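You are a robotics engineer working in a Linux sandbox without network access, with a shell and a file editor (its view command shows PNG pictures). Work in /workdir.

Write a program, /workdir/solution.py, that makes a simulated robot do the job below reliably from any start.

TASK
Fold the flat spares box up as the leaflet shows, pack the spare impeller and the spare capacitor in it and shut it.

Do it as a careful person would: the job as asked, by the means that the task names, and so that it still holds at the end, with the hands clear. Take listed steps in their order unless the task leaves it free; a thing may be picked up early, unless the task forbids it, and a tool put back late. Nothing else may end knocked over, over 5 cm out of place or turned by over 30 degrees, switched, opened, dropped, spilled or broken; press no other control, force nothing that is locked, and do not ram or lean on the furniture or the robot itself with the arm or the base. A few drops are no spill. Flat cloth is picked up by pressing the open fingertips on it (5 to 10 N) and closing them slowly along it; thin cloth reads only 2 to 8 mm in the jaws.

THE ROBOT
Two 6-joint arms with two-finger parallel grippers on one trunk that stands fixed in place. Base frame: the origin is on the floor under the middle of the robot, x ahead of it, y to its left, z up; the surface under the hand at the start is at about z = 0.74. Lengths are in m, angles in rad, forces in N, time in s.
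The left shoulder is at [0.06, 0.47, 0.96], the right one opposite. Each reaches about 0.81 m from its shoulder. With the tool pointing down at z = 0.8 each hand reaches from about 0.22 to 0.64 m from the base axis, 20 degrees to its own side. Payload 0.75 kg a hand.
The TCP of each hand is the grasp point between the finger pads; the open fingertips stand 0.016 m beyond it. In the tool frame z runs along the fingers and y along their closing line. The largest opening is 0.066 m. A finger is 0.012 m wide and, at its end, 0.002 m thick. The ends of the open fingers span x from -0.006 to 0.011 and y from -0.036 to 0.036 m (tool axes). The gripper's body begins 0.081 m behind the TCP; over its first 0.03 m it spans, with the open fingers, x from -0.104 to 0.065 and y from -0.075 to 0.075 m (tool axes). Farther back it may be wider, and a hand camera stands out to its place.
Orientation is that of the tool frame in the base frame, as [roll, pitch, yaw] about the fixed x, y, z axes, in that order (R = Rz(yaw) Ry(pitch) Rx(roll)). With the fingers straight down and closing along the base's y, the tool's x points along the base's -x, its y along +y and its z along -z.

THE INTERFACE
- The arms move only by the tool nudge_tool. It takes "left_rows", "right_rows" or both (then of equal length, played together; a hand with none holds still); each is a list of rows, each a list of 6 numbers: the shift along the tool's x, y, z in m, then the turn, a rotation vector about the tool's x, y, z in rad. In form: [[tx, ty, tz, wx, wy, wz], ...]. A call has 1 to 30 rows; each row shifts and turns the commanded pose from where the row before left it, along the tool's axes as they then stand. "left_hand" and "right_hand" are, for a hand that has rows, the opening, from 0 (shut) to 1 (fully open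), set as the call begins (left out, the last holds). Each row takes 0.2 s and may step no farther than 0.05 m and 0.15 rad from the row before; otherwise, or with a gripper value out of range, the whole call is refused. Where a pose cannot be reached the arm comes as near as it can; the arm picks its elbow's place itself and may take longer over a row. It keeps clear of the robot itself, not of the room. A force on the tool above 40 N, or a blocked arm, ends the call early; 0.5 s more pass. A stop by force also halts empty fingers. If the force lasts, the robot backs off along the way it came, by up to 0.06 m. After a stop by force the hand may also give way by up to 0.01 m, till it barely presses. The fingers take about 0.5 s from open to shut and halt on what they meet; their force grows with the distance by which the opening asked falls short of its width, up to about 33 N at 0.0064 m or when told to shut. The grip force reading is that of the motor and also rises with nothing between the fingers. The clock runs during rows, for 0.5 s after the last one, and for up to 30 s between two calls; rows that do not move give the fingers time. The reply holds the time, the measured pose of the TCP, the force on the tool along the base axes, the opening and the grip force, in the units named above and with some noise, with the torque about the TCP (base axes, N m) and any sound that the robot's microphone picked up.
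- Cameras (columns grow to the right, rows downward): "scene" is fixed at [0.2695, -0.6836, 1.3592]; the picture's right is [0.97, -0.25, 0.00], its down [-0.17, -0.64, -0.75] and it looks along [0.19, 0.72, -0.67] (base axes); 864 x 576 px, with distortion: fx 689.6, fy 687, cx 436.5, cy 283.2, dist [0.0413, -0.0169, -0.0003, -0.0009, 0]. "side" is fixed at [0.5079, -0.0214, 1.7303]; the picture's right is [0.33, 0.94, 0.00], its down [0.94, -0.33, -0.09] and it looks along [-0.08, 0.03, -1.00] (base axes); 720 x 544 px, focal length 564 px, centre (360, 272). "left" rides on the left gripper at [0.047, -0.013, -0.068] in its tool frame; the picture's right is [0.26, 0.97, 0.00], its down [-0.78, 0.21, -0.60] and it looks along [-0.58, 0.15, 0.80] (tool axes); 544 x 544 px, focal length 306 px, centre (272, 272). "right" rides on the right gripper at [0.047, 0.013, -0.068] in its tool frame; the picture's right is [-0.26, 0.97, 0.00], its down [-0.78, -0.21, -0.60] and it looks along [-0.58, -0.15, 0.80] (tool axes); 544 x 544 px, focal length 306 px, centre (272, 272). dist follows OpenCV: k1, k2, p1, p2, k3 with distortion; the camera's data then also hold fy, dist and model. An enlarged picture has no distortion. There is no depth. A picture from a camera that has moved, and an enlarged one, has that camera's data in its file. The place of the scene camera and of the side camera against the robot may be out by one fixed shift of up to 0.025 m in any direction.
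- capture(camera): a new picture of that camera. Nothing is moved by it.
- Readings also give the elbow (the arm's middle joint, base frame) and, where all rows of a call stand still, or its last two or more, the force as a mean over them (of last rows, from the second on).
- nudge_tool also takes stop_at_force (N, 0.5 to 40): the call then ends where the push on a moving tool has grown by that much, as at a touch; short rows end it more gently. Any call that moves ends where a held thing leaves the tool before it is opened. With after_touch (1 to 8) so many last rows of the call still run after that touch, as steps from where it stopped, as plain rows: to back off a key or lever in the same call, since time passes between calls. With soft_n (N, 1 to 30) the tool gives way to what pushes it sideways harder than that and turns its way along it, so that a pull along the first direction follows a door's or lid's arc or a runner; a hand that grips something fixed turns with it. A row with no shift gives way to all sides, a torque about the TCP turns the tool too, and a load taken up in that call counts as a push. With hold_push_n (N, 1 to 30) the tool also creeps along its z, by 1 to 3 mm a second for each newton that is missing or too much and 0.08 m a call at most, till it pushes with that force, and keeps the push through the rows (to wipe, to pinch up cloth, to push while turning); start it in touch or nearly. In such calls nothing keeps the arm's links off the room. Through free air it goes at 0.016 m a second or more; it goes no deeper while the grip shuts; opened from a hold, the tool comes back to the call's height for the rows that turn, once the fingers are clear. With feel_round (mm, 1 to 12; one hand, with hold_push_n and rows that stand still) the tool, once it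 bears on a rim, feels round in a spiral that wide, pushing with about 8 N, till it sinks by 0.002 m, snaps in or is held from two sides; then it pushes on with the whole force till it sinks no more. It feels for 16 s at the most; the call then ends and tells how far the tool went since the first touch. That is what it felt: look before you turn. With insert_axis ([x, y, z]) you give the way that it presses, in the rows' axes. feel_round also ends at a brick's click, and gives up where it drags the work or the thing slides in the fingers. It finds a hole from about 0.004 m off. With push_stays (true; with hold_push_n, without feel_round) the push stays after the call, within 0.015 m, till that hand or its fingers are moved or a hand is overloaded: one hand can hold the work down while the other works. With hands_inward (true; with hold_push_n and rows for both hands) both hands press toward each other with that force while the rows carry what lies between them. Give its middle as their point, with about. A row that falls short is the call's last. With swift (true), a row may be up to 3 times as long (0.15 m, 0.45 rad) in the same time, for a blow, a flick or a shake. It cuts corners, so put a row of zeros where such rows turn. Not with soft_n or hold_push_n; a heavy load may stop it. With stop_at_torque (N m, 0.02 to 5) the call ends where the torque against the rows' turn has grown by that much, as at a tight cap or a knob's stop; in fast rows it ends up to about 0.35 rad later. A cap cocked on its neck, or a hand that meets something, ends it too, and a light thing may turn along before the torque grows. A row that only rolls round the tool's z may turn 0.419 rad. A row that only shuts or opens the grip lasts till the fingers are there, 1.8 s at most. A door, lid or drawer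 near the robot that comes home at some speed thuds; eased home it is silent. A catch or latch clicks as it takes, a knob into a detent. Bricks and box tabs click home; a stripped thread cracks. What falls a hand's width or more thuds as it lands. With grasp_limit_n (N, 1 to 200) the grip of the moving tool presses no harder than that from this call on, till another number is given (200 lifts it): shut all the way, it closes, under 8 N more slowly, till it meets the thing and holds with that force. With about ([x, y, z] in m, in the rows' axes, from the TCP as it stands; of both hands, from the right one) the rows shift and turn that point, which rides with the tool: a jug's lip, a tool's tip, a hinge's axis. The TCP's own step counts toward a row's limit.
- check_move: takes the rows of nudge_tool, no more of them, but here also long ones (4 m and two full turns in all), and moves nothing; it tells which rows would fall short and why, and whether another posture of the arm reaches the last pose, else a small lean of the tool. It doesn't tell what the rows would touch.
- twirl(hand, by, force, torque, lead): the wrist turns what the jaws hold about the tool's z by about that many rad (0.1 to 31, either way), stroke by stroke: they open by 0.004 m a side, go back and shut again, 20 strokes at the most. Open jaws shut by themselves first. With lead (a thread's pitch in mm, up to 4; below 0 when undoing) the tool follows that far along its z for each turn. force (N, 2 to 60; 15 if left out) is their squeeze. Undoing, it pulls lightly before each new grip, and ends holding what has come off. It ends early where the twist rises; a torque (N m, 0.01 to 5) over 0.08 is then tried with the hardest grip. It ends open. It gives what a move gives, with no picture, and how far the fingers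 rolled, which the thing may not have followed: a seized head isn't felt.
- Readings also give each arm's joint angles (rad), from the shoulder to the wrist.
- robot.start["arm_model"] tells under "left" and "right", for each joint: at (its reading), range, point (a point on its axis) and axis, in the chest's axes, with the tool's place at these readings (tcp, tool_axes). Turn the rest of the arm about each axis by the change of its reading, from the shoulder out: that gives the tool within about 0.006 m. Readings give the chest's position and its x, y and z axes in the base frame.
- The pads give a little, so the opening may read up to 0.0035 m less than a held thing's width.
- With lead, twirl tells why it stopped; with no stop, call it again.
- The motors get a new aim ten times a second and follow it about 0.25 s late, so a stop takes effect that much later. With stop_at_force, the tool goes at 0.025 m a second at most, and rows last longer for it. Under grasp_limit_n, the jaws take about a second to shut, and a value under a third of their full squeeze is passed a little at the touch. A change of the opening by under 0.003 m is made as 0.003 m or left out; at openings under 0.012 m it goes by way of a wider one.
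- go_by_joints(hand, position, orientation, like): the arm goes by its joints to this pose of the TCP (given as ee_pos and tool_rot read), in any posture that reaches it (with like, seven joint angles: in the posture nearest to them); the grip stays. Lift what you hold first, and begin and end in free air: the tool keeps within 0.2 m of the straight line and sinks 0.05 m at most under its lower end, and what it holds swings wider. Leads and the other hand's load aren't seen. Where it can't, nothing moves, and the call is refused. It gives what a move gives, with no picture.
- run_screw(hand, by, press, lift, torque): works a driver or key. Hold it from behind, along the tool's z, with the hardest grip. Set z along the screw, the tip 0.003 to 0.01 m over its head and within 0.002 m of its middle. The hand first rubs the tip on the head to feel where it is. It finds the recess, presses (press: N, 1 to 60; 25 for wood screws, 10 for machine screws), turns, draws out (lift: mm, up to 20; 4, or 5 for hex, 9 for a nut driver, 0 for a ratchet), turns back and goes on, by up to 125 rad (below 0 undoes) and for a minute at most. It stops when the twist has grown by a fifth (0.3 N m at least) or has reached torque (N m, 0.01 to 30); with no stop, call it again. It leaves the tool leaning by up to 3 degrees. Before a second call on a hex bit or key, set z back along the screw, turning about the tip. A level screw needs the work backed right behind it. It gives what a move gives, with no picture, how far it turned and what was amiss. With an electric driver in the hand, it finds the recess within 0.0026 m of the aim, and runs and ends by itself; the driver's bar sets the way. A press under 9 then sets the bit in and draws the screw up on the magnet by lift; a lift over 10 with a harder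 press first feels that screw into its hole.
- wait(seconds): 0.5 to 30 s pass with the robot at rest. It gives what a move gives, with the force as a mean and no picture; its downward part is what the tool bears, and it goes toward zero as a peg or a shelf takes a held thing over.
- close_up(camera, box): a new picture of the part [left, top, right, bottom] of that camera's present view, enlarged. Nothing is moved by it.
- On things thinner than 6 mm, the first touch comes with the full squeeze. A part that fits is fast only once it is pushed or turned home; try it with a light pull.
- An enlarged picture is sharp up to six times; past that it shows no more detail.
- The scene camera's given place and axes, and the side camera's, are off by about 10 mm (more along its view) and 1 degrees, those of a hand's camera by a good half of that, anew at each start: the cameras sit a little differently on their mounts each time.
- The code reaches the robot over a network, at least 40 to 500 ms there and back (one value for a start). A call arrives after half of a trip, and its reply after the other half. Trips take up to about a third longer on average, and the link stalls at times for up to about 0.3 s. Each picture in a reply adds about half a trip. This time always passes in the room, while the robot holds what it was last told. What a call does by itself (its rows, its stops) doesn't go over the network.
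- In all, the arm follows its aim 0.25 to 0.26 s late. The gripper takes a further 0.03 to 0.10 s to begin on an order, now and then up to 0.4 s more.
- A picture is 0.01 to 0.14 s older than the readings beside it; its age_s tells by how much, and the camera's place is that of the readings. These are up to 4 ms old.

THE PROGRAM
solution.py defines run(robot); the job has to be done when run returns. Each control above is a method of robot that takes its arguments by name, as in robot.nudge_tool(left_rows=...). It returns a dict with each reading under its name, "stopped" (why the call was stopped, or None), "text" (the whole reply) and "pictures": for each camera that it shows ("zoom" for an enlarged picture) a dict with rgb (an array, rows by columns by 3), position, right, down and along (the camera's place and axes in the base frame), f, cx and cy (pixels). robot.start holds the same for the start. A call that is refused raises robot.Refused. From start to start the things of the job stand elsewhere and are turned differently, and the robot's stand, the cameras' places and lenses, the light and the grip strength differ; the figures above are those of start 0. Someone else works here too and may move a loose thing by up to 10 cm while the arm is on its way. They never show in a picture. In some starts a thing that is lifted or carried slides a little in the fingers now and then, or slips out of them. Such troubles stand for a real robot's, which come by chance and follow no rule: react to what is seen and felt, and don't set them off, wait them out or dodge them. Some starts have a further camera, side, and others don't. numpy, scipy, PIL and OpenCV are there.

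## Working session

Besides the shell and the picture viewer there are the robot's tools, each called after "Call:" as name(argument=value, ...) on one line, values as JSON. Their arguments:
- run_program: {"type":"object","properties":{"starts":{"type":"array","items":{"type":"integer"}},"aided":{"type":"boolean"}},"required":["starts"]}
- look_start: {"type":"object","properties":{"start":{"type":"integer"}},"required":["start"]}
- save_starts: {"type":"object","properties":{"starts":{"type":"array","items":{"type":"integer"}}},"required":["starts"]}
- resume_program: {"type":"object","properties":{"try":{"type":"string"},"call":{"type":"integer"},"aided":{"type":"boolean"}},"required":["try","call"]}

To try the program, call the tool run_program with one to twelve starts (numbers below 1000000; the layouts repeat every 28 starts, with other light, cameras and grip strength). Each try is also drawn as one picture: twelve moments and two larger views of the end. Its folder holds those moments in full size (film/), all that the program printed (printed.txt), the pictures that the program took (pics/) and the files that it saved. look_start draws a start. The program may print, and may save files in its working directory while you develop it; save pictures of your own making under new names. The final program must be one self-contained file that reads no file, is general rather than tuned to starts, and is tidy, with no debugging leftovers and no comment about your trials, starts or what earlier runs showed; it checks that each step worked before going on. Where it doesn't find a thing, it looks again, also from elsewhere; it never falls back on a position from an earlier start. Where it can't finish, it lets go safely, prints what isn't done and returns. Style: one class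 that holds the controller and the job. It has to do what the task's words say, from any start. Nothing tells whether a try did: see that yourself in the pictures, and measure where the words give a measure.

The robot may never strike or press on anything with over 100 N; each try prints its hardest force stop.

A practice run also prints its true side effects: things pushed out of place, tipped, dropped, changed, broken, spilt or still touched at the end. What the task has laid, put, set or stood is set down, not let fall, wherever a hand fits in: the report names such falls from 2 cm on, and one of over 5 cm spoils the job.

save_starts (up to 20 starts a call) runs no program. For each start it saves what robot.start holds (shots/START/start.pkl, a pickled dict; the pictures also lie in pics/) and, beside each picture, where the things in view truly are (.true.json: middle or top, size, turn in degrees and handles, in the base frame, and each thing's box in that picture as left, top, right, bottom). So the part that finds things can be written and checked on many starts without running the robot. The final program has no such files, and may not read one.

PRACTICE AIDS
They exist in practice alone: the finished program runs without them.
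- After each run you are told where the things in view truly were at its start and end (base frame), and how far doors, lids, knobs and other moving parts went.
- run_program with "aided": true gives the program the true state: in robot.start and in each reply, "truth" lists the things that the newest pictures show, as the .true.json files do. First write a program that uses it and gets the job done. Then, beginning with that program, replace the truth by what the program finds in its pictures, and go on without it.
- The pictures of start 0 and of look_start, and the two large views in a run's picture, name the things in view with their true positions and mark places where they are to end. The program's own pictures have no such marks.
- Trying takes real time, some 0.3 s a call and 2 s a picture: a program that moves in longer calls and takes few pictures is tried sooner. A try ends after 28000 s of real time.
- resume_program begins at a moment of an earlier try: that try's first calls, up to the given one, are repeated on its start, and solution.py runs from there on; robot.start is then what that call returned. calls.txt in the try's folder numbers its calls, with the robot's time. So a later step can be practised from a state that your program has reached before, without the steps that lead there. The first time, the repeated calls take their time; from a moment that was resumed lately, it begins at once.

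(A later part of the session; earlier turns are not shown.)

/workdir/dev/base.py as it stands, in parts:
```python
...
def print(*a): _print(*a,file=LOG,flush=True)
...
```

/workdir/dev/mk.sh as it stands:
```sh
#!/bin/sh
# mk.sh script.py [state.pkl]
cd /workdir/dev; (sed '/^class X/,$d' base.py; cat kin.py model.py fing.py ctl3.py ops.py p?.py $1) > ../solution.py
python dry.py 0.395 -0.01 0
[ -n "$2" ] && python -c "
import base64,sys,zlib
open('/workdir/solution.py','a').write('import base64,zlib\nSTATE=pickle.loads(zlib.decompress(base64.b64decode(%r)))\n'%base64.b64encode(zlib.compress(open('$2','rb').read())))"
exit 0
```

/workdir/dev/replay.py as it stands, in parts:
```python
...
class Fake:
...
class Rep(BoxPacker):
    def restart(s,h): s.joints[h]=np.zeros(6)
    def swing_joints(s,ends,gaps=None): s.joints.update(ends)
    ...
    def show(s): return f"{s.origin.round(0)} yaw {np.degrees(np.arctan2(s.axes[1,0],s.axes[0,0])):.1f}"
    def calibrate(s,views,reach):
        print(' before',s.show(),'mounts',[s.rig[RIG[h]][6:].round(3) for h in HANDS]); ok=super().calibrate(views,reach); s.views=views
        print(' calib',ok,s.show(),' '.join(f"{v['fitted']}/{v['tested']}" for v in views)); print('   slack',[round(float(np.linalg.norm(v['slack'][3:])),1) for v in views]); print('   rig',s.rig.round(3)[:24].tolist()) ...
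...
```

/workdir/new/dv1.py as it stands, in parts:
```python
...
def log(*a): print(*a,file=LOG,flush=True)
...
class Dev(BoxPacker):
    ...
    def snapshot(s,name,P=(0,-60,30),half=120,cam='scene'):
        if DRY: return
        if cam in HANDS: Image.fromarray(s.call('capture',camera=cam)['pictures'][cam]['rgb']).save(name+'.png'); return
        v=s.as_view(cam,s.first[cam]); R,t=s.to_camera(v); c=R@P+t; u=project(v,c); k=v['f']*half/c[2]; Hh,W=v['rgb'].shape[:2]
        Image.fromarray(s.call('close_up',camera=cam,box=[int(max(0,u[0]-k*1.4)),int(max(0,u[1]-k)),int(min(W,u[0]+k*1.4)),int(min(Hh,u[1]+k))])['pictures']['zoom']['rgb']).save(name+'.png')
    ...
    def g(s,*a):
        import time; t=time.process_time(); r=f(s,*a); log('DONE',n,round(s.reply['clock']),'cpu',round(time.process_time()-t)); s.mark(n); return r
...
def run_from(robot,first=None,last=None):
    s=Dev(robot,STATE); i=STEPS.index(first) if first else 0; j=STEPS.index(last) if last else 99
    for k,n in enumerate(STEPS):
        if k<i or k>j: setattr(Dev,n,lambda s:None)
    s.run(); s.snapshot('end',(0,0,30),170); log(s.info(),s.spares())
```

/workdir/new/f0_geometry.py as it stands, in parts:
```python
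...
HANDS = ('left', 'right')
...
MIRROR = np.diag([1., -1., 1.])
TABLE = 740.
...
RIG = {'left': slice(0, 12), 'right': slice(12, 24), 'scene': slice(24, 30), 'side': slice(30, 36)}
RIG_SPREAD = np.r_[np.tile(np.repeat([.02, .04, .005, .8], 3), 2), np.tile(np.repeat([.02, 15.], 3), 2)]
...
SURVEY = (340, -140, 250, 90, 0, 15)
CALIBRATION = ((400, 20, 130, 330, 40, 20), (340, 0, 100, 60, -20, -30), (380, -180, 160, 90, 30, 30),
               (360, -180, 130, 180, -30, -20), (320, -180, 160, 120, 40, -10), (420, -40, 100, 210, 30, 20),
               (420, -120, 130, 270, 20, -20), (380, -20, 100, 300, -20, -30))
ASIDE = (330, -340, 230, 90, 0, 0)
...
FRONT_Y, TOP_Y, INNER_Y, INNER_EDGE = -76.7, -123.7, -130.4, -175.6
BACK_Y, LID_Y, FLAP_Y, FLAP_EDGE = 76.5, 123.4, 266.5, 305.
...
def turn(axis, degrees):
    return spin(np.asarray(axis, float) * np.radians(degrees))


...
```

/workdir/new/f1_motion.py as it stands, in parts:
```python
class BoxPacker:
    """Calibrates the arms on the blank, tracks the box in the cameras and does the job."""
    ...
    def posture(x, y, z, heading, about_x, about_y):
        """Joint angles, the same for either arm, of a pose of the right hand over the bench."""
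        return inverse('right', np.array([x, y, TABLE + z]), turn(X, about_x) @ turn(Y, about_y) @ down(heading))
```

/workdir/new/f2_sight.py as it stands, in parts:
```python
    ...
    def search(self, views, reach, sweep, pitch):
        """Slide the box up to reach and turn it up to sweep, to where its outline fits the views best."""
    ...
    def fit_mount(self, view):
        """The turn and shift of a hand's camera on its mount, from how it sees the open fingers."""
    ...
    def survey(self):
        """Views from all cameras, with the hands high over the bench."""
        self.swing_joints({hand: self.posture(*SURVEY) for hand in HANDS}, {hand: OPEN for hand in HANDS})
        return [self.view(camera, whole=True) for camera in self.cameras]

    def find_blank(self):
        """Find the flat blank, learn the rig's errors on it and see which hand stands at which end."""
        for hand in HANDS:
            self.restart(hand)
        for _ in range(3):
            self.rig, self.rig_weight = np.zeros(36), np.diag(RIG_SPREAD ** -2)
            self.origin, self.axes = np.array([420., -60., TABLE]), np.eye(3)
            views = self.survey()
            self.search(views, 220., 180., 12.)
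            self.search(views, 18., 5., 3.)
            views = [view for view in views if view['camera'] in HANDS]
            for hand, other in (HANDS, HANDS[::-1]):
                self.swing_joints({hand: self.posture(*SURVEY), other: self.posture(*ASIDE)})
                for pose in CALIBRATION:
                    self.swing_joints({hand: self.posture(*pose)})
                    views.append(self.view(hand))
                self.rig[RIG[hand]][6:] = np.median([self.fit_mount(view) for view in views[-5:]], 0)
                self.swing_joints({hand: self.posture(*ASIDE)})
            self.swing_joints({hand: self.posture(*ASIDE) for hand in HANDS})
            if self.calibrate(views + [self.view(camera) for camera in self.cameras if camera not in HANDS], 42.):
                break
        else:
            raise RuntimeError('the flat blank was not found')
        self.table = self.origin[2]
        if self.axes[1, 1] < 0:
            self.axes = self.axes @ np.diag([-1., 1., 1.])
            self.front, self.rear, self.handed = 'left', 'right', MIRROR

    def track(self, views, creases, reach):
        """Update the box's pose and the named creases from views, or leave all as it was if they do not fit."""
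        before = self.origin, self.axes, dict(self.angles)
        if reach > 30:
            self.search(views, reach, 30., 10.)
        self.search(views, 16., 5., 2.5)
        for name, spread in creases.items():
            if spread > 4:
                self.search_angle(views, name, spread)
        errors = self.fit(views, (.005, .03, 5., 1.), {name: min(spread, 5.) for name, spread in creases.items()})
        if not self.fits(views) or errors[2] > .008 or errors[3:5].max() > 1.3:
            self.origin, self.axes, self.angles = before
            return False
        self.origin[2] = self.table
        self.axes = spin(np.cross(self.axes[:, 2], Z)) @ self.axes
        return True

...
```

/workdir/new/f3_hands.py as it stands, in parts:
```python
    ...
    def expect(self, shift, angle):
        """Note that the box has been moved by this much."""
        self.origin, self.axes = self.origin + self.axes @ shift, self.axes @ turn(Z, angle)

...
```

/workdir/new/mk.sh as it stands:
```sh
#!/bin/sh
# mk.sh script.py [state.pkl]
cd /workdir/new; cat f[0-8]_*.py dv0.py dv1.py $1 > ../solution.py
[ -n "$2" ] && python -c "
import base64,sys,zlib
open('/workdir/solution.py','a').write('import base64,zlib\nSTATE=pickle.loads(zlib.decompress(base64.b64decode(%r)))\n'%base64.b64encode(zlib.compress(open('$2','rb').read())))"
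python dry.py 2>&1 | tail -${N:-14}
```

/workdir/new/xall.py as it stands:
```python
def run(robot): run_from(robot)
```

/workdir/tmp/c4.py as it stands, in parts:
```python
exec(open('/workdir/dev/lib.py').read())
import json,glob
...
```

```bash
cd /workdir/new; python - <<'EOF'
s=open('f2_sight.py').read()
old=s[s.index("    def find_blank(self):"):s.index("    def track(self, views")]
new='''    def tour(self):
        """Views from the calibration poses of both hands, which also show how their cameras are mounted."""
        views = []
        for hand, other in (HANDS, HANDS[::-1]):
            self.swing_joints({hand: self.posture(*SURVEY), other: self.posture(*ASIDE)})
            for pose in CALIBRATION:
                self.swing_joints({hand: self.posture(*pose)})
                views.append(self.view(hand))
            self.rig[RIG[hand]][6:] = np.median([self.fit_mount(view) for view in views[-5:]], 0)
            self.swing_joints({hand: self.posture(*ASIDE)})
        self.swing_joints({hand: self.posture(*ASIDE) for hand in HANDS})
        return views + [self.view(camera) for camera in self.cameras if camera not in HANDS]

    def calibrate_either_way(self, views):
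        """The blank's outline is much the same end for end, so try it as it was found and then turned round."""
        rig, origin, axes = self.rig, self.origin, self.axes
        for angle in (0, 180):
            self.rig, self.rig_weight, self.origin, self.axes = rig.copy(), np.diag(RIG_SPREAD ** -2), origin, axes
            self.expect((Y - turn(Z, angle) @ Y) * (INNER_EDGE + FLAP_EDGE) / 2, angle)
            for view in views:
                view['slack'] = np.zeros(6)
            self.search(views, 54., 15., 9.)
            if self.calibrate(views, 42.):
                return True
        return False

    def find_blank(self):
        """Find the flat blank, learn the rig's errors on it and see which hand stands at which end."""
        for hand in HANDS:
            self.restart(hand)
        for attempt in range(4):
            self.rig, self.origin, self.axes = np.zeros(36), np.array([420., -60., TABLE]), np.eye(3)
            views = self.survey()
            self.search(views[2 * (attempt % 2):], 220., 180., 12.)
            if self.calibrate_either_way(views[:2] + self.tour()):
                break
        else:
            raise RuntimeError('the flat blank was not found')
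        self.table = self.origin[2]
        if self.axes[1, 1] < 0:
            self.axes = self.axes @ np.diag([-1., 1., 1.])
            self.front, self.rear, self.handed = 'left', 'right', MIRROR

'''
open('f2_sight.py','w').write(s.replace(old,new))
EOF
cd ..; time python dev/replay.py runs/076_start15 2>&1 | cut -c1-260; nproc; for d in runs/0[67]*_start*; do [ -f $d/pics/056_right.png ] && echo $d; done | wc -l
```

```text
runs/076_start15
 before [ 365. -236.  740.] yaw -9.2 mounts [array([-0.002, -0.003,  0.001,  1.8  ,  1.792, -4.136]), array([-0.002, -0.003,  0.008,  2.466, -1.357,  1.703])]
 calib False [ 365. -236.  740.] yaw -9.2 25/80 51/234 51/111 33/63 65/149 31/92 131/174 88/190 58/203 17/58 56/103 56/118 39/147 46/123 56/105 36/72 33/118 41/197 46/262 51/270
   slack [12.2, 25.7, 6.9, 15.5, 28.1, 8.8, 30.4, 15.1, 23.2, 12.6, 19.0, 13.1, 32.6, 13.7, 8.6, 3.0, 19.0, 18.8, 42.7, 19.0]
   rig [0.0, 0.0, 0.0, 0.0, 0.0, 0.0, -0.002, -0.003, 0.001, 1.8, 1.792, -4.136, 0.0, 0.0, 0.0, 0.0, 0.0, 0.0, -0.002, -0.003, 0.008, 2.466, -1.357, 1.703]
 before [ 385. -109.  740.] yaw 170.8 mounts [array([-0.002, -0.003,  0.001,  1.8  ,  1.792, -4.136]), array([-0.002, -0.003,  0.008,  2.466, -1.357,  1.703])]
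 calib True [ 386. -110.  741.] yaw 168.2 78/82 203/210 104/108 64/69 147/153 94/97 180/180 162/170 167/194 55/63 88/89 95/102 140/146 111/114 104/110 70/71 97/100 127/152 257/262 253/280
   slack [0.2, 0.4, 0.6, 0.4, 0.4, 0.4, 0.4, 0.2, 0.7, 0.1, 0.3, 0.4, 0.5, 0.3, 0.2, 0.3, 0.4, 0.4, 0.0, 0.1]
   rig [-0.006, -0.005, 0.007, 0.004, -0.003, -0.046, -0.003, -0.006, 0.002, 2.633, 1.147, -4.549, -0.008, -0.002, -0.001, 0.017, 0.003, 0.125, 0.002, -0.006, 0.01, 2.268, -1.161, 1.996]
2
13
real	0m10.749s
user	0m10.859s
sys	0m0.894s
```

```bash
cd /workdir; ls -d runs/0[67]*_start* | while read d; do n=$(ls $d/pics/*.png 2>/dev/null | wc -l); c=$(head -2 $d/calls.txt | grep -c go_by); echo -n "$d:$n:$c "; done; echo; cat > dev/replay2.py <<'EOF'
import sys; sys.path.insert(0,'/workdir/dev')
from replay import *
import time
class R2(Rep):
    flip=False
    def calibrate(s,views,reach):
        ok=BoxPacker.calibrate(s,views,reach); good=[v for v in views if v['fitted']>max(35,.7*v['tested'])]
        s.out+=f" | {ok} {s.show()} good {len(good)} slack {max([np.linalg.norm(v['slack'][3:]) for v in good]+[0]):.1f} roll {s.rig[5]:.2f} {s.rig[17]:.2f}"; return ok
    def calibrate_either_way(s,views):
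        if s.flip: s.expect((Y-turn(Z,180)@Y)*65+(8,-10,0),184)
        return super().calibrate_either_way(views)
for run in sys.argv[1:]:
    for flip in (False,True):
        s=R2(Fake(run)); s.flip=flip; s.out=''; t=time.time()
        try: s.find_blank()
        except Exception as e: s.out+=' FAIL '+repr(e)[:50]
        print(run[5:],int(flip),f'{time.time()-t:.0f}s',s.out,flush=True)
EOF
ls -d runs/07[2-6]_start* | OMP_NUM_THREADS=1 OPENBLAS_NUM_THREADS=1 xargs -P2 -n3 python dev/replay2.py | sort | cut -c1-200
```

```text
runs/060_start5:49:2 runs/061_start5:10:2 runs/062_start5:13:2 runs/063_start5:10:2 runs/064_start5:12:2 runs/065_start5:12:2 runs/066_start5:17:2 runs/067_start5:59:2 runs/068_start5:21:2 runs/069_start5:13:2 runs/070_start5:51:2 runs/071_start5:49:2 runs/072_start0:227:2 runs/072_start4:272:2 runs/072_start6:225:2 runs/072_start9:220:2 runs/073_start9:24:2 runs/074_start1:251:2 runs/074_start12:244:2 runs/074_start13:247:2 runs/074_start15:239:2 runs/074_start17:231:2 runs/074_start19:247:2 runs/074_start2:245:2 runs/074_start7:275:2 runs/075_start10:265:2 runs/075_start11:260:2 runs/075_start14:232:2 runs/075_start16:59:2 runs/075_start18:252:2 runs/075_start3:287:2 runs/075_start5:281:2 runs/075_start7:234:2 runs/075_start8:241:2 runs/076_start15:70:2 runs/076_start16:223:2 runs/076_start17:233:2 runs/076_start19:230:2 
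072_start0 0 8s  | True [453. -30. 740.] yaw 9.6 good 19 slack 0.7 roll -0.03 -0.04
072_start0 1 10s  | False [441.  91. 740.] yaw -174.3 good 0 slack 0.0 roll 0.00 0.00 | True [453. -30. 740.] yaw 9.6 good 20 slack 0.7 roll -0.03 -0.04
072_start4 0 8s  | True [404.   5. 740.] yaw 33.9 good 18 slack 0.9 roll -0.02 -0.02
072_start4 1 10s  | False [350.  80. 740.] yaw -147.4 good 0 slack 0.0 roll 0.00 0.00 | True [404.   5. 740.] yaw 33.9 good 18 slack 0.9 roll -0.02 -0.02
072_start6 0 8s  | True [481. -10. 740.] yaw -171.2 good 20 slack 1.2 roll 0.04 0.00
072_start6 1 10s  | False [ 504. -119.  740.] yaw 13.2 good 0 slack 0.0 roll 0.00 0.00 | True [481. -10. 740.] yaw -171.2 good 20 slack 1.1 roll 0.04 0.00
072_start9 0 8s  | True [435.  55. 741.] yaw -12.0 good 20 slack 0.6 roll 0.03 0.07
072_start9 1 10s  | False [454. 184. 740.] yaw 167.3 good 0 slack 0.0 roll 0.00 0.00 | True [435.  55. 741.] yaw -12.0 good 20 slack 0.6 roll 0.03 0.07
073_start9 0 1s  FAIL AssertionError(('runs/073_start9/pics/589_zoom.png
073_start9 1 0s  FAIL AssertionError(('runs/073_start9/pics/589_zoom.png
074_start1 0 7s  | True [466. -27. 738.] yaw -13.1 good 19 slack 1.2 roll 0.02 -0.02
074_start1 1 10s  | False [492. 106. 740.] yaw 166.4 good 0 slack 0.0 roll 0.00 0.00 | True [466. -27. 738.] yaw -13.1 good 20 slack 1.2 roll 0.02 -0.02
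074_start12 0 8s  | True [422.  76. 741.] yaw 2.9 good 20 slack 0.5 roll -0.06 -0.01
074_start12 1 9s  | False [416. 212. 740.] yaw -178.9 good 0 slack 0.0 roll 0.00 0.00 | True [422.  76. 741.] yaw 2.9 good 20 slack 0.5 roll -0.06 -0.01
074_start13 0 8s  | True [ 474. -151.  740.] yaw 2.6 good 19 slack 0.8 roll 0.03 -0.04
074_start13 1 9s  | False [469. -28. 740.] yaw -179.7 good 0 slack 0.0 roll 0.00 0.00 | True [ 474. -151.  740.] yaw 2.6 good 19 slack 0.8 roll 0.03 -0.04
074_start15 0 8s  | True [ 386. -110.  741.] yaw 168.2 good 20 slack 0.8 roll -0.05 0.13
074_start15 1 9s  | False [ 364. -232.  740.] yaw -9.8 good 1 slack 26.9 roll 0.00 0.00 | True [ 385. -110.  741.] yaw 168.2 good 19 slack 0.7 roll -0.05 0.13
074_start17 0 8s  | True [374. 161. 740.] yaw 151.8 good 18 slack 0.8 roll -0.01 0.06
074_start17 1 9s  | False [305.  24. 740.] yaw -27.4 good 0 slack 0.0 roll 0.00 0.00 | True [374. 161. 740.] yaw 151.9 good 17 slack 0.8 roll -0.01 0.06
074_start19 0 7s  | True [461.  51. 741.] yaw 160.8 good 19 slack 1.0 roll 0.02 -0.05
074_start19 1 10s  | False [424. -79. 740.] yaw -14.5 good 0 slack 0.0 roll 0.00 0.00 | True [461.  51. 741.] yaw 160.8 good 19 slack 1.0 roll 0.02 -0.05
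074_start2 0 8s  | True [449. -95. 740.] yaw 13.3 good 19 slack 0.7 roll -0.02 0.03
074_start2 1 10s  | False [416.  34. 740.] yaw -169.7 good 0 slack 0.0 roll 0.00 0.00 | True [449. -95. 740.] yaw 13.3 good 19 slack 0.7 roll -0.02 0.03
074_start7 0 8s  | True [385. -50. 740.] yaw 12.4 good 19 slack 0.7 roll -0.02 0.02
074_start7 1 10s  | False [351.  76. 740.] yaw -169.7 good 0 slack 0.0 roll 0.00 0.00 | True [385. -50. 740.] yaw 12.4 good 19 slack 0.7 roll -0.02 0.02
075_start10 0 8s  | True [ 434. -133.  742.] yaw 15.0 good 20 slack 1.2 roll 0.02 0.05
075_start10 1 10s  | False [414.  15. 740.] yaw -165.9 good 0 slack 0.0 roll 0.00 0.00 | True [ 434. -133.  742.] yaw 15.0 good 20 slack 1.2 roll 0.02 0.05
075_start11 0 8s  | True [431.   7. 740.] yaw 32.8 good 19 slack 1.0 roll 0.00 -0.02
075_start11 1 10s  | False [367. 123. 740.] yaw -151.2 good 0 slack 0.0 roll 0.00 0.00 | True [431.   7. 740.] yaw 32.8 good 19 slack 1.0 roll 0.00 -0.02
075_start14 0 8s  | True [408. -74. 742.] yaw -20.2 good 18 slack 0.6 roll -0.03 -0.03
075_start14 1 10s  | False [454.  52. 740.] yaw 157.2 good 0 slack 0.0 roll 0.00 0.00 | True [408. -74. 742.] yaw -20.2 good 18 slack 0.6 roll -0.03 -0.03
075_start16 0 8s  | True [423.   8. 739.] yaw 3.4 good 20 slack 0.7 roll 0.04 -0.07
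075_start16 1 10s  | False [417. 137. 740.] yaw 177.4 good 1 slack 19.8 roll 0.00 0.00 | True [423.   8. 739.] yaw 3.4 good 20 slack 0.7 roll 0.04 -0.07
075_start18 0 8s  | True [455.  -7. 740.] yaw 4.8 good 20 slack 0.8 roll 0.03 0.01
075_start18 1 10s  | False [444. 126. 740.] yaw -175.1 good 1 slack 16.3 roll 0.00 0.00 | True [455.  -8. 740.] yaw 4.8 good 19 slack 0.8 roll 0.03 0.01
075_start3 0 8s  | True [386.  -5. 739.] yaw 11.7 good 20 slack 1.1 roll -0.03 0.01
075_start3 1 10s  | False [350. 120. 740.] yaw -165.9 good 0 slack 0.0 roll 0.00 0.00 | True [386.  -5. 739.] yaw 11.7 good 19 slack 1.0 roll -0.03 0.01
075_start5 0 8s  | True [389. -18. 740.] yaw -14.2 good 20 slack 1.0 roll 0.05 -0.01
075_start5 1 10s  | False [424. 107. 740.] yaw 162.7 good 0 slack 0.0 roll 0.00 0.00 | True [389. -18. 740.] yaw -14.2 good 20 slack 1.0 roll 0.05 -0.01
075_start7 0 8s  | True [385. -50. 739.] yaw 12.5 good 19 slack 0.8 roll -0.02 0.02
075_start7 1 10s  | False [351.  76. 740.] yaw -169.7 good 0 slack 0.0 roll 0.00 0.00 | True [385. -50. 739.] yaw 12.5 good 19 slack 0.8 roll -0.02 0.02
075_start8 0 8s  | True [378. -97. 741.] yaw -17.8 good 20 slack 0.8 roll 0.09 0.06
075_start8 1 10s  | False [431.  14. 740.] yaw 158.9 good 0 slack 0.0 roll 0.00 0.00 | True [378. -97. 741.] yaw -17.8 good 20 slack 0.8 roll 0.09 0.06
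076_start15 0 10s  | False [ 365. -236.  740.] yaw -9.2 good 1 slack 30.4 roll 0.00 0.00 | True [ 386. -110.  741.] yaw 168.2 good 20 slack 0.7 roll -0.05 0.13
076_start15 1 8s  | True [ 385. -110.  741.] yaw 168.2 good 19 slack 0.6 roll -0.05 0.12
076_start16 0 8s  | True [423.   8. 739.] yaw 3.4 good 20 slack 0.8 roll 0.04 -0.07
076_start16 1 10s  | False [417. 137. 740.] yaw 177.4 good 0 slack 0.0 roll 0.00 0.00 | True [423.   8. 739.] yaw 3.4 good 20 slack 0.8 roll 0.04 -0.07
076_start17 0 8s  | True [373. 161. 740.] yaw 151.9 good 17 slack 0.8 roll -0.01 0.06
076_start17 1 9s  | False [305.  24. 740.] yaw -27.4 good 0 slack 0.0 roll 0.00 0.00 | True [373. 161. 740.] yaw 151.9 good 17 slack 0.8 roll -0.01 0.06
076_start19 0 8s  | True [461.  51. 741.] yaw 160.8 good 19 slack 0.7 roll 0.02 -0.05
076_start19 1 9s  | False [413. -76. 740.] yaw -18.2 good 0 slack 0.0 roll 0.00 0.00 | True [461.  51. 741.] yaw 160.8 good 19 slack 0.7 roll 0.02 -0.05
```

```bash
cd /workdir/new; cat > x10.py <<'EOF'
def run(robot):
    off=(-7,-12,-9,-12)[int(robot.start['left_ee_pos'][0]*100)%4]
    f=BoxPacker.steer_flap_in; n=[0]
    def steer(s):
        n[0]+=1; o=off if n[0]==1 else 0; g=BoxPacker.on_flap; pl=Dev.place
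        if o:
            s.on_flap=lambda *a:(g(*a)[0]+(0,o*min(1,(a[1]-56)/40),0),*g(*a)[1:])
        r=f(s); s.__dict__.pop('on_flap',None); log('ENTERED',r,'offset',o); s.snapshot(f'steer{n[0]}',(0,-60,50),70); return r
    Dev.steer_flap_in=steer
    run_from(robot)
EOF
cat dry.py; N=30 ./mk.sh xall.py; ./mk.sh x10.py >/dev/null; cat ../dev/summ.py
```

```text
import sys,os,pickle
os.chdir('/workdir/tmp'); src=open('/workdir/solution.py').read().replace("LOG=open('log.txt','w')","LOG=sys.stdout")
M={}; exec(src,M); M['DRY']=True
import numpy as np
from scipy.spatial.transform import Rotation as Rot
class Fake:
    Refused=KeyboardInterrupt
    def __init__(s):
        s.p={'left':(np.array([.34,.14,1.01]),M['down'](90)),'right':(np.array([.32,-.15,1.04]),M['down'](90))}; s.t=0
        if M['STATE']: s.p={h:(p/1000,R) for h,(p,R) in M['STATE']['command'].items()}
        s.start=s.rep()
    def rep(s):
        r={'stopped':None,'text':'','clock':s.t,'pictures':{}}
        for h,(p,R) in s.p.items():
            try: q=M['inverse'](h,p*1000,R)
            except RuntimeError: q=np.zeros(6); print('command out of reach',h)
            r.update({h+'_ee_pos':p,h+'_tool_rot':Rot.from_matrix(R).as_euler('xyz'),h+'_force':np.array([0,0,22.]),h+'_finger_gap':.066,h+'_finger_force':0,h+'_joint angles':np.insert(q,2,0)})
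        return r
    def go_by_joints(s,hand,position,orientation,like=None): s.p[hand]=(np.array(position),Rot.from_euler('xyz',orientation).as_matrix()); s.t+=1; return s.rep()
    def capture(s,camera): return {**s.rep(),'pictures':{camera:0}}
    def wait(s,seconds): s.t+=seconds; return s.rep()
    def nudge_tool(s,**kw):
        for h in s.p:
            p,R=s.p[h]
            for w in kw.get(h+'_rows',[]): p=p+R@w[:3]; R=R@M['spin'](w[3:]); n=len(kw[h+'_rows'])
            s.p[h]=(p,R)
        s.t+=0.2*n+0.7; return s.rep()
def find_blank(s):
    for h in M['HANDS']: s.restart(h)
    for h,o in (M['HANDS'],M['HANDS'][::-1]):
        s.swing_joints({h:s.posture(*M['SURVEY']),o:s.posture(*M['ASIDE'])})
        for p in M['CALIBRATION']+(M['ASIDE'],): s.swing_joints({h:s.posture(*p)})
    a=[float(v) for v in sys.argv[1:4]] or (387,-17,-14); s.origin=np.array([a[0],a[1],740.]); s.axes=M['turn'](M['Z'],a[2])
    if s.axes[1,1]<0: s.axes=s.axes@np.diag([-1.,1,1]); s.front,s.rear,s.handed='left','right',M['MIRROR']
M['Dev'].find_blank=find_blank; M['Dev'].place=lambda s,h:s.aim(h)[0]
f=Fake(); M['run'](f); print('time',round(f.t))
DONE make_room 157 cpu 0
DONE fold_sides 253 cpu 1
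DONE fold_front_ears 295 cpu 0
DONE fold_front_wall 380 cpu 1
   !! fold_ear:22 l.reach=13
DONE fold_back_ears 436 cpu 1
   !! overfold:15 l.rail-flap=8
   !! overfold:14 l.cam-('wing', 1)=7
   !! overfold:15 l.cam-('wing', 1)=8 l.rail-flap=8
DONE fold_wings_and_flap 570 cpu 2
   !! push_back_w:11 l.cam-flap=3
DONE raise_back_wall 600 cpu 0
   !! carry:3 r.cam-('wing', -1)=-0
  lies True 
  lies True 
DONE pack_spares 705 cpu 1
   !! straddle_fl:19 l.brk-flap=-1 l.brk-lid=-1 l.motor-flap=0 l.motor-lid=5
   !! tuck_lid_in:11 l.rail-flap=-1 l.motor-flap=-1 l.motor-lid=-0 l.cam-flap=-0
DONE shut_lid 805 cpu 1
The box is folded, packed and shut.
 
time 812
import sys,re,collections
for d in sys.argv[1:]:
    L=open(d+'/log.txt').read().split('\n'); c=collections.Counter()
    for l in L:
        for k,p in dict(drag='place_blank:14 l',edge='grip_ear_ed:9',over='overfold:12',ear='fold_ear:17',raisef='raise_front:7',roll='roll_inner_:8',squeeze='seat_tabs:6',flap='start_lid_f:13',pick='pick:5',tuck='steer_flap_:3',slide='shift_tray:8').items():
            if l.startswith(p) and 'FAIL' not in l: c[k]+=1
    print('==',d,open(d+'/printed.txt').read().strip().split('\n')[-1][:150]); print('  ',' '.join(f'{k}={v}' for k,v in c.items()))
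    for i,l in enumerate(L):
        if l.startswith(('STOP','GIVE','   TEXT')) and 'changed by as much' not in l:
            nxt=next((m for m in L[i+1:] if not m.startswith(('STOP','   TEXT'))),'')
            print('  ',re.sub(r'; the commanded.*|stopped in ','',l.strip())[:130],'>>',nxt[:45])
```

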